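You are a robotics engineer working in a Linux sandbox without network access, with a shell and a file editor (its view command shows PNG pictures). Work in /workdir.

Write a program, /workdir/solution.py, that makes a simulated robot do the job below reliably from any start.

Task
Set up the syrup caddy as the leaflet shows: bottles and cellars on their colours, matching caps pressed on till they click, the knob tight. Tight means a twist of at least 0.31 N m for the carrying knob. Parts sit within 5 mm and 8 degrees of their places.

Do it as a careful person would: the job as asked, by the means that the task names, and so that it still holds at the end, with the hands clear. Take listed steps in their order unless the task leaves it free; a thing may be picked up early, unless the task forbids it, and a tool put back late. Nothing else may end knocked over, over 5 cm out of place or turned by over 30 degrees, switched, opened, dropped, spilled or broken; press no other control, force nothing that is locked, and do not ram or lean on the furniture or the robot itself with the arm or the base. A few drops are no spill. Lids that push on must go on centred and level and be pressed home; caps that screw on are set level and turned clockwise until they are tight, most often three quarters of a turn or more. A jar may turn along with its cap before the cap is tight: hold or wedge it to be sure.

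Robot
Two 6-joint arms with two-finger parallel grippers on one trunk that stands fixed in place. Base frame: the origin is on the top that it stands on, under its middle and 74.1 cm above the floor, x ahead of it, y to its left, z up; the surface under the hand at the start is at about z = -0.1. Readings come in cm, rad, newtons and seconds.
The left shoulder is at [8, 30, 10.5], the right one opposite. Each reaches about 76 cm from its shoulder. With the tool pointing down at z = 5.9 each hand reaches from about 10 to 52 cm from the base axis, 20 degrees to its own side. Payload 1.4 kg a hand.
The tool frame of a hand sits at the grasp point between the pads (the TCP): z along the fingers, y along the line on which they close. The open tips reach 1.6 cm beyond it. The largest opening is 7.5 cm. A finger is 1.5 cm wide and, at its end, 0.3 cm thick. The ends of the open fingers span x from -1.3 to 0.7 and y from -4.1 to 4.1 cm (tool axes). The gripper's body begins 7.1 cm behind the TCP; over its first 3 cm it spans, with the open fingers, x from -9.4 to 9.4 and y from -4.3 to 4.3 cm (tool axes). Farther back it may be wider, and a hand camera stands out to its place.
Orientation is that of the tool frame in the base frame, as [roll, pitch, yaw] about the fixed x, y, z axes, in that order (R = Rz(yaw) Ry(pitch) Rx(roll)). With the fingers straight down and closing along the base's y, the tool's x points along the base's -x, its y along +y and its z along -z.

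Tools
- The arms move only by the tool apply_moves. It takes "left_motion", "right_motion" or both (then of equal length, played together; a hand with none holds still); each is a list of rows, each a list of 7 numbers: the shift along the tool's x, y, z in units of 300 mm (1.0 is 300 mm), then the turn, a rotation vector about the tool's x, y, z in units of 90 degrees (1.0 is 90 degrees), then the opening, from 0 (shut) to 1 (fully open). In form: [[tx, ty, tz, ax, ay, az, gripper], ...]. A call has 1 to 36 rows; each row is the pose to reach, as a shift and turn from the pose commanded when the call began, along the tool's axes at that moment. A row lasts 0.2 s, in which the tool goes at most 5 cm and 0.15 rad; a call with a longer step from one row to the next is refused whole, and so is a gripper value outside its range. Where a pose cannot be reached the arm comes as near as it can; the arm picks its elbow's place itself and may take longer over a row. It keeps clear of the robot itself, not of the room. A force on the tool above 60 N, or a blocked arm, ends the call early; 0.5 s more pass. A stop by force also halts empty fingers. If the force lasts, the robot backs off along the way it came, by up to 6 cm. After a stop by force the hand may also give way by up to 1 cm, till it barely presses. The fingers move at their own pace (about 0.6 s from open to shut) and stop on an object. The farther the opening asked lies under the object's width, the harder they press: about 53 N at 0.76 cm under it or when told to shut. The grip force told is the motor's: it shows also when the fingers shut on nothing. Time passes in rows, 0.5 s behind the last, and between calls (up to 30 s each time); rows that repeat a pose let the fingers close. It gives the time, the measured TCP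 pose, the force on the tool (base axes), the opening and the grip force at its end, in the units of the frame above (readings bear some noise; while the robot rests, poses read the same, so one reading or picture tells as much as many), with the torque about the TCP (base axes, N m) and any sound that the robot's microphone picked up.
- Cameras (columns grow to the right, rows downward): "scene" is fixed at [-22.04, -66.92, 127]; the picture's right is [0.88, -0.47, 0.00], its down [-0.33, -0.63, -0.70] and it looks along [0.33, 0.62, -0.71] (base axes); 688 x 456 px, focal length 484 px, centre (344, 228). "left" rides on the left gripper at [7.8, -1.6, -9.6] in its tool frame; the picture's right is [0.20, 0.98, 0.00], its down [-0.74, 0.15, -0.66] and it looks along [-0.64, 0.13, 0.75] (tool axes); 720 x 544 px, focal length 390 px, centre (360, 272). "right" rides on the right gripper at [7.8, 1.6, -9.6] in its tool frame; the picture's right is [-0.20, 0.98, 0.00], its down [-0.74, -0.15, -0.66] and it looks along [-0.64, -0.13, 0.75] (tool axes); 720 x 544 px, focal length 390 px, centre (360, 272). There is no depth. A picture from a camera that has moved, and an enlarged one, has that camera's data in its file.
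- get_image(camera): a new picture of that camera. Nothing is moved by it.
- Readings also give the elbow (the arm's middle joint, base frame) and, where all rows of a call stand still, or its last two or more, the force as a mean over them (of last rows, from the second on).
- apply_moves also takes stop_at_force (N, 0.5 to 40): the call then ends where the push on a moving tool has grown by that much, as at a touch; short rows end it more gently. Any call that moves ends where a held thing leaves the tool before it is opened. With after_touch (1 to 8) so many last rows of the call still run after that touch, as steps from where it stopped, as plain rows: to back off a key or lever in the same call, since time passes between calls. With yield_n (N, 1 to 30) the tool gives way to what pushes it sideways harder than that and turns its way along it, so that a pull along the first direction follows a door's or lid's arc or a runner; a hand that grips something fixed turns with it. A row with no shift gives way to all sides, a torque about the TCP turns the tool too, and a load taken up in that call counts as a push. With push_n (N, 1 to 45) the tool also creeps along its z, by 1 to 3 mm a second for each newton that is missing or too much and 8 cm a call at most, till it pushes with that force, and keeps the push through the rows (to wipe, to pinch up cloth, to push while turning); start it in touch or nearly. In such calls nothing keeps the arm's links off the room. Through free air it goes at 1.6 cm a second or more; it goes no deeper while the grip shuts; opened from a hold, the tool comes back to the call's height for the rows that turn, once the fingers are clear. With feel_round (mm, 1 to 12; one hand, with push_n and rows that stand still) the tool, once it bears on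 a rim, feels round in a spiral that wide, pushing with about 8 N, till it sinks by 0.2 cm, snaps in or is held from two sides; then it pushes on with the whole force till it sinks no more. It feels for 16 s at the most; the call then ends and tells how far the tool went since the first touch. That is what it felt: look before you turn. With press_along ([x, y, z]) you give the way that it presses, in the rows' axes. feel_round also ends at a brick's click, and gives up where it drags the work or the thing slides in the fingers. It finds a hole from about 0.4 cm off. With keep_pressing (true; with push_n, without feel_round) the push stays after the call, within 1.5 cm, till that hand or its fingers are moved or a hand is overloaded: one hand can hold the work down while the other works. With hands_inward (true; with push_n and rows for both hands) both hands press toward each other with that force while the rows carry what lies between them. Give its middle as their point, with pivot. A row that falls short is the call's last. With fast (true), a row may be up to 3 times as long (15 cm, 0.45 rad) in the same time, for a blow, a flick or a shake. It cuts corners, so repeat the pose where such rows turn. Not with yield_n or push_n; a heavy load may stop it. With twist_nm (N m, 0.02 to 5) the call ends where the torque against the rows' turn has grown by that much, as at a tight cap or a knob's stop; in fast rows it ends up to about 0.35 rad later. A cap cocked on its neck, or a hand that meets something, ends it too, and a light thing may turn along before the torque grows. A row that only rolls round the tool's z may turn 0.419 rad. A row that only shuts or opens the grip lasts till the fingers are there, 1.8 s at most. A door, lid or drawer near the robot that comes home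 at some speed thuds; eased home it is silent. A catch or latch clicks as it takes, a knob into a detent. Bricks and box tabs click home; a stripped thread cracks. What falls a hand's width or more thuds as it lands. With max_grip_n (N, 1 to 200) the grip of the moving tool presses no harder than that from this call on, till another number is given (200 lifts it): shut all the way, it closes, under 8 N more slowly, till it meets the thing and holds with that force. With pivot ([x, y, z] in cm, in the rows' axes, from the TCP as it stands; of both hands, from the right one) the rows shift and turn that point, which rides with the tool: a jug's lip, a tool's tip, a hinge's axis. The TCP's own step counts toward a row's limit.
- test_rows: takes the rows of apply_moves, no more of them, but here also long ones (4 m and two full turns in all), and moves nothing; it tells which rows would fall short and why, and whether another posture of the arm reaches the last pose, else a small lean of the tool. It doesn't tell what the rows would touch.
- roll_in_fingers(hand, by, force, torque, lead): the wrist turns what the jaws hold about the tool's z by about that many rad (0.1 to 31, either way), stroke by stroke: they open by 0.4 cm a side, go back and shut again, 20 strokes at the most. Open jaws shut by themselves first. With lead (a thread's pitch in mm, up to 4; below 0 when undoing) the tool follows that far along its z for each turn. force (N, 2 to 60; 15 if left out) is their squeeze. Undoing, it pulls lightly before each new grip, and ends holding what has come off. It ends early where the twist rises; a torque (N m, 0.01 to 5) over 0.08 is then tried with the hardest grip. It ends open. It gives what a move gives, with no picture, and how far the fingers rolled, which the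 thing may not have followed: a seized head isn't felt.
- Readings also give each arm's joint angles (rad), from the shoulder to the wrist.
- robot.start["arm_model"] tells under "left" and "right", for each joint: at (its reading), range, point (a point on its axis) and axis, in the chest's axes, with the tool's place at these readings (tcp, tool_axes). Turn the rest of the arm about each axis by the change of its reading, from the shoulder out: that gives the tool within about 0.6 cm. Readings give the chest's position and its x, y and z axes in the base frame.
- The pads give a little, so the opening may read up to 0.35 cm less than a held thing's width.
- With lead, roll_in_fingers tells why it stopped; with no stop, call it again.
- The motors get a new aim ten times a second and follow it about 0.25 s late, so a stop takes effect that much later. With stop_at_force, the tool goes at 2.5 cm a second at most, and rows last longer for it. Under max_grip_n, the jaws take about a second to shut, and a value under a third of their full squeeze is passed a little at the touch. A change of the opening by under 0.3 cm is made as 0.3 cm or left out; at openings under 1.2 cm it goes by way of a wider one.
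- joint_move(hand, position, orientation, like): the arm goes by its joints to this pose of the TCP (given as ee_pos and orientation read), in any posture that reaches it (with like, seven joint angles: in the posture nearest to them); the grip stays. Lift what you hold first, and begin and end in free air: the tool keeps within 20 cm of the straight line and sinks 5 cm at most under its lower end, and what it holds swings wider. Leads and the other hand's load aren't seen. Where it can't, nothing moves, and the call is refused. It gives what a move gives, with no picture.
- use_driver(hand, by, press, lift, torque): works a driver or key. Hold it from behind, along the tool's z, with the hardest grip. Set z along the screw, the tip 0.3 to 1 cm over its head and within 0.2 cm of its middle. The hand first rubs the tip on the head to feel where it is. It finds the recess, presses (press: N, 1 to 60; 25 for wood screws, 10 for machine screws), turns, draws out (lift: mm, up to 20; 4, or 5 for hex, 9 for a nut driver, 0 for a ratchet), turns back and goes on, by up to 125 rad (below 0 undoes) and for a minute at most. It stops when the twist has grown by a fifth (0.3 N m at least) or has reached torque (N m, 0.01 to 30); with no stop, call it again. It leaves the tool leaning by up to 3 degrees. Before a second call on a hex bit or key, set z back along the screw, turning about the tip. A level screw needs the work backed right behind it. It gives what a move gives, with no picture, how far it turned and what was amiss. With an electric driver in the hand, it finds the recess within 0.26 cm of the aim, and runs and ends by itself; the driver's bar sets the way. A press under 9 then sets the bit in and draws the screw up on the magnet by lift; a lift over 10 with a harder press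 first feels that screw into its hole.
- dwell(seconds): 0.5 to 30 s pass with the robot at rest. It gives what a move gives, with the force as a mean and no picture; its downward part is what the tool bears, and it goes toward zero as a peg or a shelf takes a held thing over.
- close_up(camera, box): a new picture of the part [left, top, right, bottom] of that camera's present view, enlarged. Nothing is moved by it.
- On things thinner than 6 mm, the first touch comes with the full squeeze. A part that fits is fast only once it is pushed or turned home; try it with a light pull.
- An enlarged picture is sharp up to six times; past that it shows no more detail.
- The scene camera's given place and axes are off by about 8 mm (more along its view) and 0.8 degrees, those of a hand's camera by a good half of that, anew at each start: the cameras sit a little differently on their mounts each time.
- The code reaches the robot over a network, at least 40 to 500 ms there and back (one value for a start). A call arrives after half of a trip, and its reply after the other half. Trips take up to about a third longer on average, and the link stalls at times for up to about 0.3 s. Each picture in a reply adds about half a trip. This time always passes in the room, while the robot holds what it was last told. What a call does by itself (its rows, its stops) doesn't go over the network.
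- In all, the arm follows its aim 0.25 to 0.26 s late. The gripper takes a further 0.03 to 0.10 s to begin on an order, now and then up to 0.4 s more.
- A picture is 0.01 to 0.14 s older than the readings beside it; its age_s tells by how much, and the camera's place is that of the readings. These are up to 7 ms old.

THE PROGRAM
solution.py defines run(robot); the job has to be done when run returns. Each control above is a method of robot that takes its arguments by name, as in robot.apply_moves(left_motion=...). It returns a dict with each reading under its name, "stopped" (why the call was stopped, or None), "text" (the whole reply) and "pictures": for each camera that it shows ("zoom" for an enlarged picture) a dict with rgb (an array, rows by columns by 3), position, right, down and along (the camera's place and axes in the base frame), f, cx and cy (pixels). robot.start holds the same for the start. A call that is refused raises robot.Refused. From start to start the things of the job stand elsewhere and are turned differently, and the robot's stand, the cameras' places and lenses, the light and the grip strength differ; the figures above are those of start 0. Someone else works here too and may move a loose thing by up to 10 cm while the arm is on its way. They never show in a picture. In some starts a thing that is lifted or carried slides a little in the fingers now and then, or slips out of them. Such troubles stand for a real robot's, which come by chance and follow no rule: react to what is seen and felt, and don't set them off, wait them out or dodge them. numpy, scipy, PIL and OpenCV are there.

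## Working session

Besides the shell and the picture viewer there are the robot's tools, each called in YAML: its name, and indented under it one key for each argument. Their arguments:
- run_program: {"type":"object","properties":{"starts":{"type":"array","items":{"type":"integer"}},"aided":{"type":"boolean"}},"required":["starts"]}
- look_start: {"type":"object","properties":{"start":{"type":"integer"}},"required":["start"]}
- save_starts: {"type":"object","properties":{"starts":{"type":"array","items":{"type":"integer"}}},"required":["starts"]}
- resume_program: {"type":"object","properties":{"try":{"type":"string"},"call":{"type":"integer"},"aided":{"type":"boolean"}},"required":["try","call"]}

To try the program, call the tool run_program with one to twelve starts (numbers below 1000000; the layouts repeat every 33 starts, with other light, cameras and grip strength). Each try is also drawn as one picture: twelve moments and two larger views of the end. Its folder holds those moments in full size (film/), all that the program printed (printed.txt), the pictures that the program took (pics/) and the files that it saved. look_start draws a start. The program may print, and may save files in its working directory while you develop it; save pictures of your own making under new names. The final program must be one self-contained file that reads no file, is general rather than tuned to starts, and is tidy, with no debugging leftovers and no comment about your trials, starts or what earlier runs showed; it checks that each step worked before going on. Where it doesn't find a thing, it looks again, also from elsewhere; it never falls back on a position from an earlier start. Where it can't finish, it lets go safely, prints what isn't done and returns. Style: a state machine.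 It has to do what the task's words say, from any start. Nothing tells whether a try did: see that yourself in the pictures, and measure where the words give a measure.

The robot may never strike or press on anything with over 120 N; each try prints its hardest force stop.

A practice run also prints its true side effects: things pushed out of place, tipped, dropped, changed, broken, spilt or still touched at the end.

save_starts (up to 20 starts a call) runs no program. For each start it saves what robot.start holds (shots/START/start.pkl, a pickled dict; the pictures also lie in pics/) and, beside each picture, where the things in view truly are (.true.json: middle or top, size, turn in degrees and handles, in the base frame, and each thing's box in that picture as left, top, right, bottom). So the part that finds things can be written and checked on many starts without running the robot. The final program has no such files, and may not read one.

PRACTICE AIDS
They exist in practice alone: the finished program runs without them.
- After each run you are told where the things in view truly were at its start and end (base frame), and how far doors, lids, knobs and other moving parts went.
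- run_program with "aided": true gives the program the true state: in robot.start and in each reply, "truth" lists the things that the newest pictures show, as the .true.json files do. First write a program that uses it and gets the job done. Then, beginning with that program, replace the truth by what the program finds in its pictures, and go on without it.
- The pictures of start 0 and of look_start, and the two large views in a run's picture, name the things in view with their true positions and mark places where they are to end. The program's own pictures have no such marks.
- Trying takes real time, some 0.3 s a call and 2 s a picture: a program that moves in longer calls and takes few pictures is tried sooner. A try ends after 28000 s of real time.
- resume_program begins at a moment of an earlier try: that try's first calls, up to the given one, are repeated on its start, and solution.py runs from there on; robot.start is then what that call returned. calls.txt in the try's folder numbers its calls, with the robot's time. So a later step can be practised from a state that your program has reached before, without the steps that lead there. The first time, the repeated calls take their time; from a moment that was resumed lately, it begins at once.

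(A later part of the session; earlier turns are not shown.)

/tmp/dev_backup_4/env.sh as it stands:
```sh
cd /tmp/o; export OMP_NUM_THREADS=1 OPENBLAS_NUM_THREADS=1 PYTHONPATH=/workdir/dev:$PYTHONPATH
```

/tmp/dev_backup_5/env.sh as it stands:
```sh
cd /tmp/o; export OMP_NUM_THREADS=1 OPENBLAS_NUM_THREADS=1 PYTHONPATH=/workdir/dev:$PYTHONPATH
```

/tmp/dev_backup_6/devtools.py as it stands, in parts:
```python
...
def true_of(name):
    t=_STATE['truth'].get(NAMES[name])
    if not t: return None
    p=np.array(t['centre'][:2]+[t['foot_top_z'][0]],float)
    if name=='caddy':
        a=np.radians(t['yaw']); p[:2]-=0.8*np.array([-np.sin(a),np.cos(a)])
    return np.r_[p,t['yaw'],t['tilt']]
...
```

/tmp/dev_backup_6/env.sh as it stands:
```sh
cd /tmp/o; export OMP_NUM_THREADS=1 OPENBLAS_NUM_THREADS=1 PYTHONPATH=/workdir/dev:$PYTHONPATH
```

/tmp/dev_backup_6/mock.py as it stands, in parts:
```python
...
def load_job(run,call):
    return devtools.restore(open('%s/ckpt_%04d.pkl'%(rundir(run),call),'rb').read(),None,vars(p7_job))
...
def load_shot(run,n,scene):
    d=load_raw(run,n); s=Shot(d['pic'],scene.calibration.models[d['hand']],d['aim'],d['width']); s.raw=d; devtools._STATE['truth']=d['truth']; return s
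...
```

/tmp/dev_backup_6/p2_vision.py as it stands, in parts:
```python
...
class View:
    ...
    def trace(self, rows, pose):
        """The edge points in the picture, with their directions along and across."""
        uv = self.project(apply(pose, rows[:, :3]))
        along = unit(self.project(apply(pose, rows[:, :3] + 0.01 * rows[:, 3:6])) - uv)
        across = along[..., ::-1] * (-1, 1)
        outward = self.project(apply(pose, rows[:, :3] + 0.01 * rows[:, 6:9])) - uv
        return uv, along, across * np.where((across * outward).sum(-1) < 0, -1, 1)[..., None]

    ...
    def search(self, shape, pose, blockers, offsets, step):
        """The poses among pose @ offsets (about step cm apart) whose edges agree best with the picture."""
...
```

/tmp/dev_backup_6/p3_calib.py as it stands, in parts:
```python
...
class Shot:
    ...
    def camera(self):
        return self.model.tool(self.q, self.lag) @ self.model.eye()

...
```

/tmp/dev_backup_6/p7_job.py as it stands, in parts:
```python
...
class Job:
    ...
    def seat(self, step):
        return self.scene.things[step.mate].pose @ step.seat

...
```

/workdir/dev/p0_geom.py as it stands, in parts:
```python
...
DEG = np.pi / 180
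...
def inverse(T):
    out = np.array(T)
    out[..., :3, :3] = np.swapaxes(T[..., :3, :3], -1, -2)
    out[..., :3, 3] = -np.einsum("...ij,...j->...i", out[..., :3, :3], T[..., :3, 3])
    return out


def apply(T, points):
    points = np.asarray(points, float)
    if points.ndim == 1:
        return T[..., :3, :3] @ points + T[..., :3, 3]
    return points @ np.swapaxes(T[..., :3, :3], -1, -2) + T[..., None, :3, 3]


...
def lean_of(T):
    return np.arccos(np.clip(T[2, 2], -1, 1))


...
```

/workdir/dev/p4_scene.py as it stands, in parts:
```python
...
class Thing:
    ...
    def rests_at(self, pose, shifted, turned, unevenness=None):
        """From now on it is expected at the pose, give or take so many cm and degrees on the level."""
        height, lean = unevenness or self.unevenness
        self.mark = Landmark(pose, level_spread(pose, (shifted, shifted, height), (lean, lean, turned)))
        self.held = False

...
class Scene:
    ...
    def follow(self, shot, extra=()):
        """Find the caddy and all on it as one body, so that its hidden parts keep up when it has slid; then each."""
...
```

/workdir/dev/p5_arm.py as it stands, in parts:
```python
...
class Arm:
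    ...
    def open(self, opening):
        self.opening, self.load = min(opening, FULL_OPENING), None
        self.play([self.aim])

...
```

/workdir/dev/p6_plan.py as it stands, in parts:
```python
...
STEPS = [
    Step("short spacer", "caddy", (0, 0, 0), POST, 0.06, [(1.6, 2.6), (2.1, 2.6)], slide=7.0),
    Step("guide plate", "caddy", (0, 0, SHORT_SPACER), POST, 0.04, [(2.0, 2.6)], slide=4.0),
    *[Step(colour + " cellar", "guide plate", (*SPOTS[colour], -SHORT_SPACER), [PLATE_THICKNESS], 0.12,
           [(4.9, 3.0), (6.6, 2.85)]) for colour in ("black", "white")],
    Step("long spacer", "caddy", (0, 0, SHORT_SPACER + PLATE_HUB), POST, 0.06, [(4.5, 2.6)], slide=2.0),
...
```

View /workdir/pics/m.png

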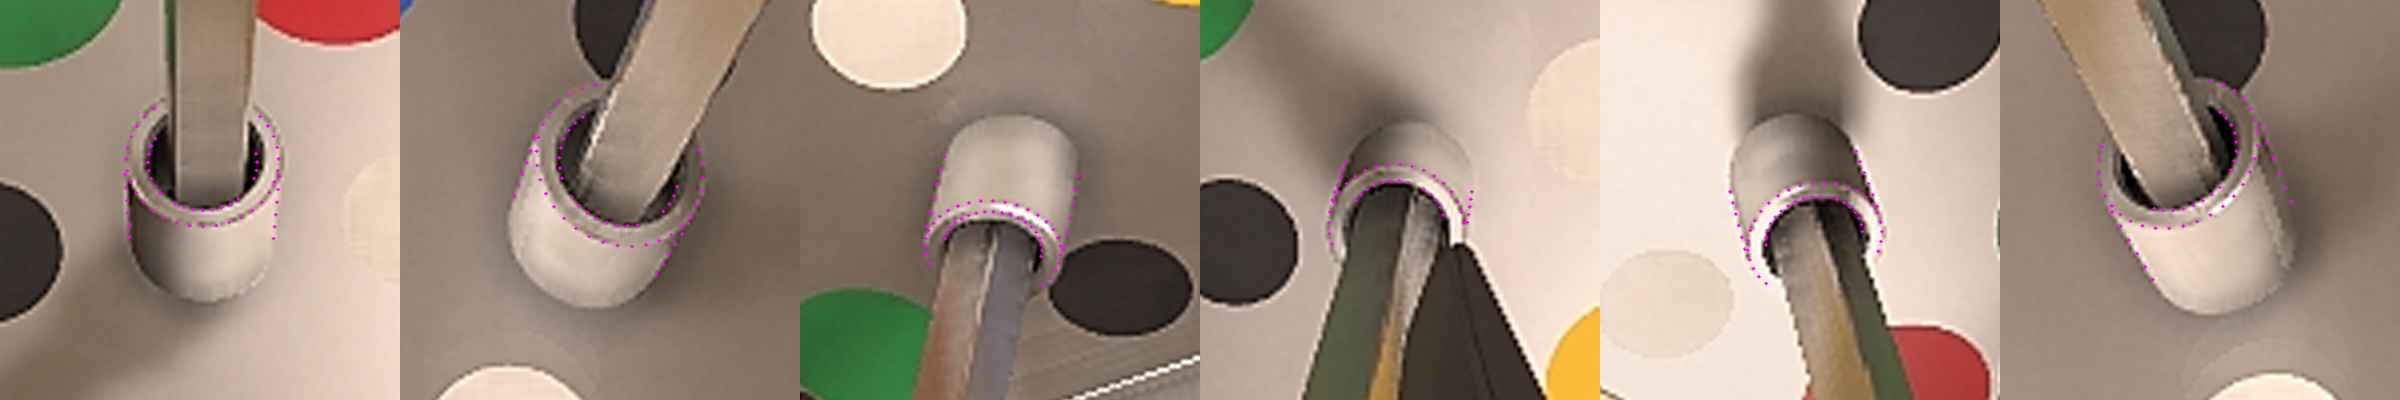

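```bash
cd /workdir; grep -a "TROUBLE.*left the tool" runs/*/trace.txt | sed 's/stopped in row//; s/the held thing left the tool; the commanded pose is now the measured one//' | cut -c1-170; ls runs | wc -l; grep -a "TROUBLE" runs/03[57]*/trace.txt | grep -av start114 | cut -c1-190
```

```text
runs/020_start0/trace.txt:[100|247|53] TROUBLE pick  6 (left hand):  [ 38.4  35.6   0.3 -45.    0. ]
runs/021_start7/trace.txt:[116|267|63] TROUBLE pick  5 (left hand):  [ 18.8  17.7  -0.2 -83.    0. ]
runs/021_start9/trace.txt:[380|855|75] TROUBLE pick  5 (left hand):  [ 43.9  38.1  -0.6 -75.    0. ]
runs/021_start9/trace.txt:[412|927|84] TROUBLE pick  6 (left hand):  [ 36.7  20.3  -1.4 -82.   90. ]
runs/024_start7/trace.txt:[86|216|44] TROUBLE pick  7 (right hand):  [ 40.2 -33.8   0.7 -85.    0. ]
runs/025_start17/trace.txt:[582|1224|110] TROUBLE pick  6 (left hand):  [ 30.5  35.5  -0.3 -85.    0. ]
runs/025_start39/trace.txt:[448|1057|76] TROUBLE pick  5 (left hand):  [ 40.2  32.7   0.3 -73.    0. ]
runs/035_start68/trace.txt:[112|320|57] TROUBLE pick  5 (left hand):  [ 25.   26.8  -0.3 -82.    0. ]
runs/037_start100/trace.txt:[489|902|88] TROUBLE pick  5 (left hand):  [ 28.6  37.7   0.4 -85.    0. ]
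runs/037_start100/trace.txt:[641|1342|268] TROUBLE line_up  8 (left hand):  [ 29.8  16.5  -1.6 105.  133. ]
runs/037_start114/trace.txt:[73|200|46] TROUBLE insert  8 (left hand):  [  36.2    5.7    0.9 -126.     0. ]
runs/037_start118/trace.txt:[64|209|44] TROUBLE pick  7 (right hand):  [  30.   -21.6   -0.5 -111.     0. ]
101
runs/035_start49/trace.txt:[625|1287|116] TROUBLE insert the sign jams on its way in [  25.3   14.8    2.6 -173.     1. ]
runs/035_start51/trace.txt:[168|378|65] TROUBLE pick things are not where they were [  19.9  -50.5    0.2 -104.   180. ]
runs/035_start51/trace.txt:[494|1086|217] TROUBLE line_up there is no free way for the right arm [  47.5    2.7    4.7 -105.     1. ]
runs/035_start51/trace.txt:[495|1092|221] TROUBLE line_up there is no free way for the right arm [  47.5    2.7    4.7 -105.     1. ]
runs/035_start51/trace.txt:[533|1187|238] TROUBLE insert the yellow bottle jams on its way in [ 21.9 -16.2   3.3 -58.    4. ]
runs/035_start68/trace.txt:[112|320|57] TROUBLE pick stopped in row 5 (left hand): the held thing left the tool; the commanded pose is now the measured one [ 25.   26.8  -0.3 -82.    0. ]
runs/035_start68/trace.txt:[188|488|73] TROUBLE pick things are not where they were [ 33.  -19.3  -0.3  10.    0. ]
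runs/035_start74/trace.txt:[100|244|52] TROUBLE insert the guide plate jams on its way in [  38.     8.8   11.  -159.     5. ]
runs/035_start77/trace.txt:[467|972|88] TROUBLE insert the red bottle jams on its way in [26.1  1.7  3.2 38.   2. ]
runs/035_start78/trace.txt:[393|924|65] TROUBLE tighten the knob took only 0.35 N m [ 30.6   2.8  13.  -63.    0. ]
runs/035_start78/trace.txt:[398|937|66] TROUBLE pick things are not where they were [ 30.6   2.8  13.  -63.    0. ]
runs/035_start78/trace.txt:[427|1006|75] TROUBLE tighten the knob took only 0.24 N m [ 30.7   2.8  13.  -95.    0. ]
runs/035_start78/trace.txt:[432|1020|76] TROUBLE pick things are not where they were [ 30.7   2.8  13.  -95.    0. ]
runs/035_start79/trace.txt:[441|946|83] TROUBLE insert the blue bottle jams on its way in [ 36.2   3.3   2.9 -84.    1. ]
runs/037_start100/trace.txt:[447|814|67] TROUBLE tighten the knob took only 0.20 N m [21.4  5.9 13.1 38.   0. ]
runs/037_start100/trace.txt:[489|902|88] TROUBLE pick stopped in row 5 (left hand): the held thing left the tool; the commanded pose is now the measured one [ 28.6  37.7   0.4 -85.    0. ]
runs/037_start100/trace.txt:[549|1017|108] TROUBLE pick things are not where they were [ 28.6  37.7   0.4 -85.    0. ]
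runs/037_start100/trace.txt:[554|1030|109] TROUBLE survey stopped in row 5 (left hand): the arm was blocked; the commanded pose is now the measured one [ 28.6  37.7   0.4 -85.    0. ]
runs/037_start100/trace.txt:[582|1080|116] TROUBLE check the caddy is not where it was [  27.5    8.5    0.  -121.     0. ]
runs/037_start100/trace.txt:[611|1194|201] TROUBLE survey the caddy was not found again [  27.5    8.5    0.  -121.     0. ]
runs/037_start100/trace.txt:[641|1342|268] TROUBLE line_up stopped in row 8 (left hand): the held thing left the tool; the commanded pose is now the measured one [ 29.8  16.5  -1.6 105.  133
runs/037_start100/trace.txt:[723|1525|342] TROUBLE pick things are not where they were [  32.4   14.9   -1.6 -179.   133. ]
runs/037_start100/trace.txt:[793|1681|411] TROUBLE press the green cap did not click [  17.9   10.2    1.2 -108.     0. ]
runs/037_start100/trace.txt:[802|1702|414] TROUBLE pick the fingers did not get the green cap [  17.9   10.2    1.2 -108.     0. ]
runs/037_start100/trace.txt:[833|1853|611] TROUBLE pick the green cap was not found [  17.9   10.2    1.2 -108.     0. ]
runs/037_start100/trace.txt:[860|2036|817] TROUBLE pick the green cap was not found [  17.9   10.2    1.2 -108.     0. ]
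runs/037_start100/trace.txt:[888|2219|1010] TROUBLE pick the green cap was not found [  17.9   10.2    1.2 -108.     0. ]
runs/037_start100/trace.txt:[916|2402|1186] TROUBLE pick the green cap was not found [  17.9   10.2    1.2 -108.     0. ]
runs/037_start100/trace.txt:[946|2591|1373] TROUBLE pick the green cap was not found [  17.9   10.2    1.2 -108.     0. ]
runs/037_start105/trace.txt:[71|222|53] TROUBLE pick things are not where they were [ 38.1 -13.5   0.3  23.    0. ]
runs/037_start106/trace.txt:[489|1090|95] TROUBLE insert the red bottle does not go in [  13.6  -10.1    3.5 -126.     2. ]
runs/037_start108/trace.txt:[507|955|106] TROUBLE pick the fingers did not get the blue cap [24.4 19.6 -0.6 78.   2. ]
runs/037_start117/trace.txt:[59|176|43] TROUBLE pick things are not where they were [ 22.2 -50.3   0.2  14.    0. ]
runs/037_start117/trace.txt:[454|910|100] TROUBLE line_up the right arm fell short [  22.4  -27.3   17.5 -102.    22. ]
runs/037_start118/trace.txt:[64|209|44] TROUBLE pick stopped in row 7 (right hand): the held thing left the tool; the commanded pose is now the measured one [  30.   -21.6   -0.5 -111.     0
```

```bash
. /workdir/dev/env.sh; cat > /tmp/o/sg.py <<'E'
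from mock import *
import re,copy
builtins.trace=lambda *a:None
for d in sorted(glob.glob('/workdir/runs/03[57]_start*')):
    run='%d:%s'%(int(d.split('/')[-1][:3]),d.split('start')[-1]); L=open(d+'/trace.txt').read().split('\n')
    k=[i for i,l in enumerate(L) if '===== check sign' in l]
    if not k: continue
    call=int(L[k[-1]][1:].split('|')[0]); shots=[int(re.search(r'shot (\d+)',l).group(1)) for l in L[k[-1]:] if '] shot' in l]
    for lean in (0.5,2.5):
        job,label=load_job(run,call); sc=job.scene; t=sc.things['sign']; t.rests_at(t.pose,.12,1,(.05,lean)); out=[]
        for n in shots:
            s=load_shot(run,n,sc); f=sc.follow(s).get(t); o=inverse(job.seat(STEPS[-1]))@t.pose
            e=apply(inverse(t.pose),s.camera()[:3,3])-(0,0,4); 
            out.append(f and '%d q%.2f p%d face%.2f off%.2f lean%.1f'%(f.seen,f.quality,len(f.paint),abs(e[1])/np.linalg.norm(e),np.linalg.norm(o[:3,3]),lean_of(o)/DEG))
        print(run,lean,label,true_of('sign')[[2,4]]-[true_of('caddy')[2]+1.2,0],out)
E
python /tmp/o/sg.py
```

```text
35:38 0.5 check [0. 0.] ['70 q0.74 p0 face0.11 off0.02 lean0.3']
35:38 2.5 check [0. 0.] ['70 q0.76 p0 face0.11 off0.04 lean0.5']
35:47 0.5 check [0. 0.] ['81 q0.53 p0 face0.07 off0.00 lean0.0', '70 q0.99 p8 face0.45 off0.06 lean0.2']
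35:47 2.5 check [0. 0.] ['83 q0.55 p0 face0.07 off0.00 lean0.0', '70 q0.97 p8 face0.45 off0.07 lean0.3']
35:49 0.5 check [0. 0.] ['81 q0.64 p0 face0.09 off0.05 lean0.1']
35:49 2.5 check [0. 0.] ['81 q0.65 p0 face0.09 off0.05 lean0.1']
35:51 0.5 check [0. 1.] ['81 q0.89 p0 face0.14 off0.08 lean0.7']
35:51 2.5 check [0. 1.] ['79 q0.92 p0 face0.14 off0.15 lean1.2']
35:66 0.5 check [0. 0.] ['66 q0.94 p0 face0.11 off0.17 lean0.2']
35:66 2.5 check [0. 0.] ['65 q0.95 p0 face0.11 off0.18 lean0.3']
35:68 0.5 check [0. 5.] ['78 q0.54 p0 face0.09 off0.00 lean0.0', '67 q0.42 p0 face0.18 off0.00 lean0.0', '76 q0.68 p8 face0.46 off0.00 lean0.0']
35:68 2.5 check [0. 5.] ['78 q0.62 p0 face0.16 off0.31 lean3.3', '58 q0.53 p0 face0.10 off0.31 lean3.3', '78 q0.72 p8 face0.38 off0.25 lean3.6']
35:74 0.5 check [0. 0.] ['81 q0.62 p0 face0.08 off0.06 lean0.2']
35:74 2.5 check [0. 0.] ['81 q0.65 p0 face0.08 off0.08 lean0.3']
35:76 0.5 check [0. 0.] ['81 q0.70 p0 face0.04 off0.02 lean0.1']
35:76 2.5 check [0. 0.] ['81 q0.69 p0 face0.04 off0.02 lean0.1']
35:77 0.5 check [0. 0.] ['72 q0.74 p0 face0.10 off0.13 lean0.4']
35:77 2.5 check [0. 0.] ['72 q0.74 p0 face0.10 off0.13 lean0.5']
35:78 0.5 check [0. 0.] ['81 q0.65 p0 face0.10 off0.07 lean0.4']
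35:78 2.5 check [0. 0.] ['81 q0.68 p0 face0.09 off0.07 lean0.5']
35:79 0.5 check [0. 5.] ['56 q0.46 p0 face0.09 off0.00 lean0.0', '81 q0.60 p8 face0.34 off0.38 lean1.2']
35:79 2.5 check [0. 5.] ['55 q0.47 p0 face0.09 off0.00 lean0.0', '81 q0.84 p3 face0.29 off0.09 lean5.0']
35:81 0.5 check [0. 0.] ['81 q0.81 p0 face0.08 off0.14 lean0.2']
35:81 2.5 check [0. 0.] ['81 q0.83 p0 face0.08 off0.14 lean0.3']
37:102 0.5 check [0. 0.] ['81 q0.70 p0 face0.09 off0.53 lean0.8', '78 q0.90 p0 face0.20 off0.08 lean0.1']
37:102 2.5 check [0. 0.] ['84 q0.71 p0 face0.10 off0.56 lean1.2', '78 q0.92 p0 face0.20 off0.07 lean0.1']
37:103 0.5 check [0. 0.] ['68 q0.82 p0 face0.10 off0.06 lean0.1']
37:103 2.5 check [0. 0.] ['67 q0.82 p0 face0.10 off0.06 lean0.1']
37:105 0.5 check [0. 0.] ['81 q0.81 p0 face0.09 off0.04 lean0.5']
37:105 2.5 check [0. 0.] ['81 q0.81 p0 face0.09 off0.04 lean0.7']
37:106 0.5 check [0. 0.] ['81 q0.77 p0 face0.06 off0.06 lean0.7']
37:106 2.5 check [0. 0.] ['81 q0.75 p0 face0.06 off0.06 lean0.7']
37:108 0.5 check [0. 0.] ['81 q0.68 p0 face0.06 off0.10 lean0.8']
37:108 2.5 check [0. 0.] ['81 q0.69 p0 face0.06 off0.14 lean1.3']
37:111 0.5 check [0. 0.] ['70 q0.60 p0 face0.11 off0.04 lean0.6']
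37:111 2.5 check [0. 0.] ['69 q0.67 p0 face0.10 off0.06 lean1.0']
37:113 0.5 check [0. 0.] ['53 q0.55 p0 face0.09 off0.00 lean0.0', '81 q0.96 p8 face0.63 off0.09 lean0.3']
37:113 2.5 check [0. 0.] ['53 q0.58 p0 face0.07 off0.42 lean0.1', '81 q0.96 p8 face0.63 off0.11 lean0.7']
37:116 0.5 check [0. 4.] ['52 q0.38 p0 face0.09 off0.00 lean0.0', '81 q0.43 p0 face0.11 off0.00 lean0.0', '70 q0.84 p8 face0.50 off0.15 lean1.7']
37:116 2.5 check [0. 4.] ['46 q0.33 p0 face0.09 off0.00 lean0.0', '84 q0.45 p0 face0.11 off0.00 lean0.0', '70 q0.94 p8 face0.53 off0.15 lean4.1']
37:117 0.5 check [ 0. 16.] ['64 q0.45 p0 face0.11 off0.00 lean0.0', '81 q0.48 p0 face0.18 off0.00 lean0.0', '81 q0.12 p8 face0.60 off0.00 lean0.0', '81 q0.14 p8 face0.46 off0.00 lean0.0']
37:117 2.5 check [ 0. 16.] ['63 q0.89 p0 face0.12 off0.17 lean9.9', '79 q0.61 p0 face0.19 off0.23 lean10.0', '80 q0.17 p8 face0.62 off0.23 lean10.0', '80 q0.20 p8 face0.43 off0.23 lean10.0']
37:118 0.5 check [1.4 0. ] ['66 q0.68 p0 face0.11 off0.38 lean1.0']
37:118 2.5 check [1.4 0. ] ['68 q0.66 p0 face0.12 off0.13 lean3.3']
```

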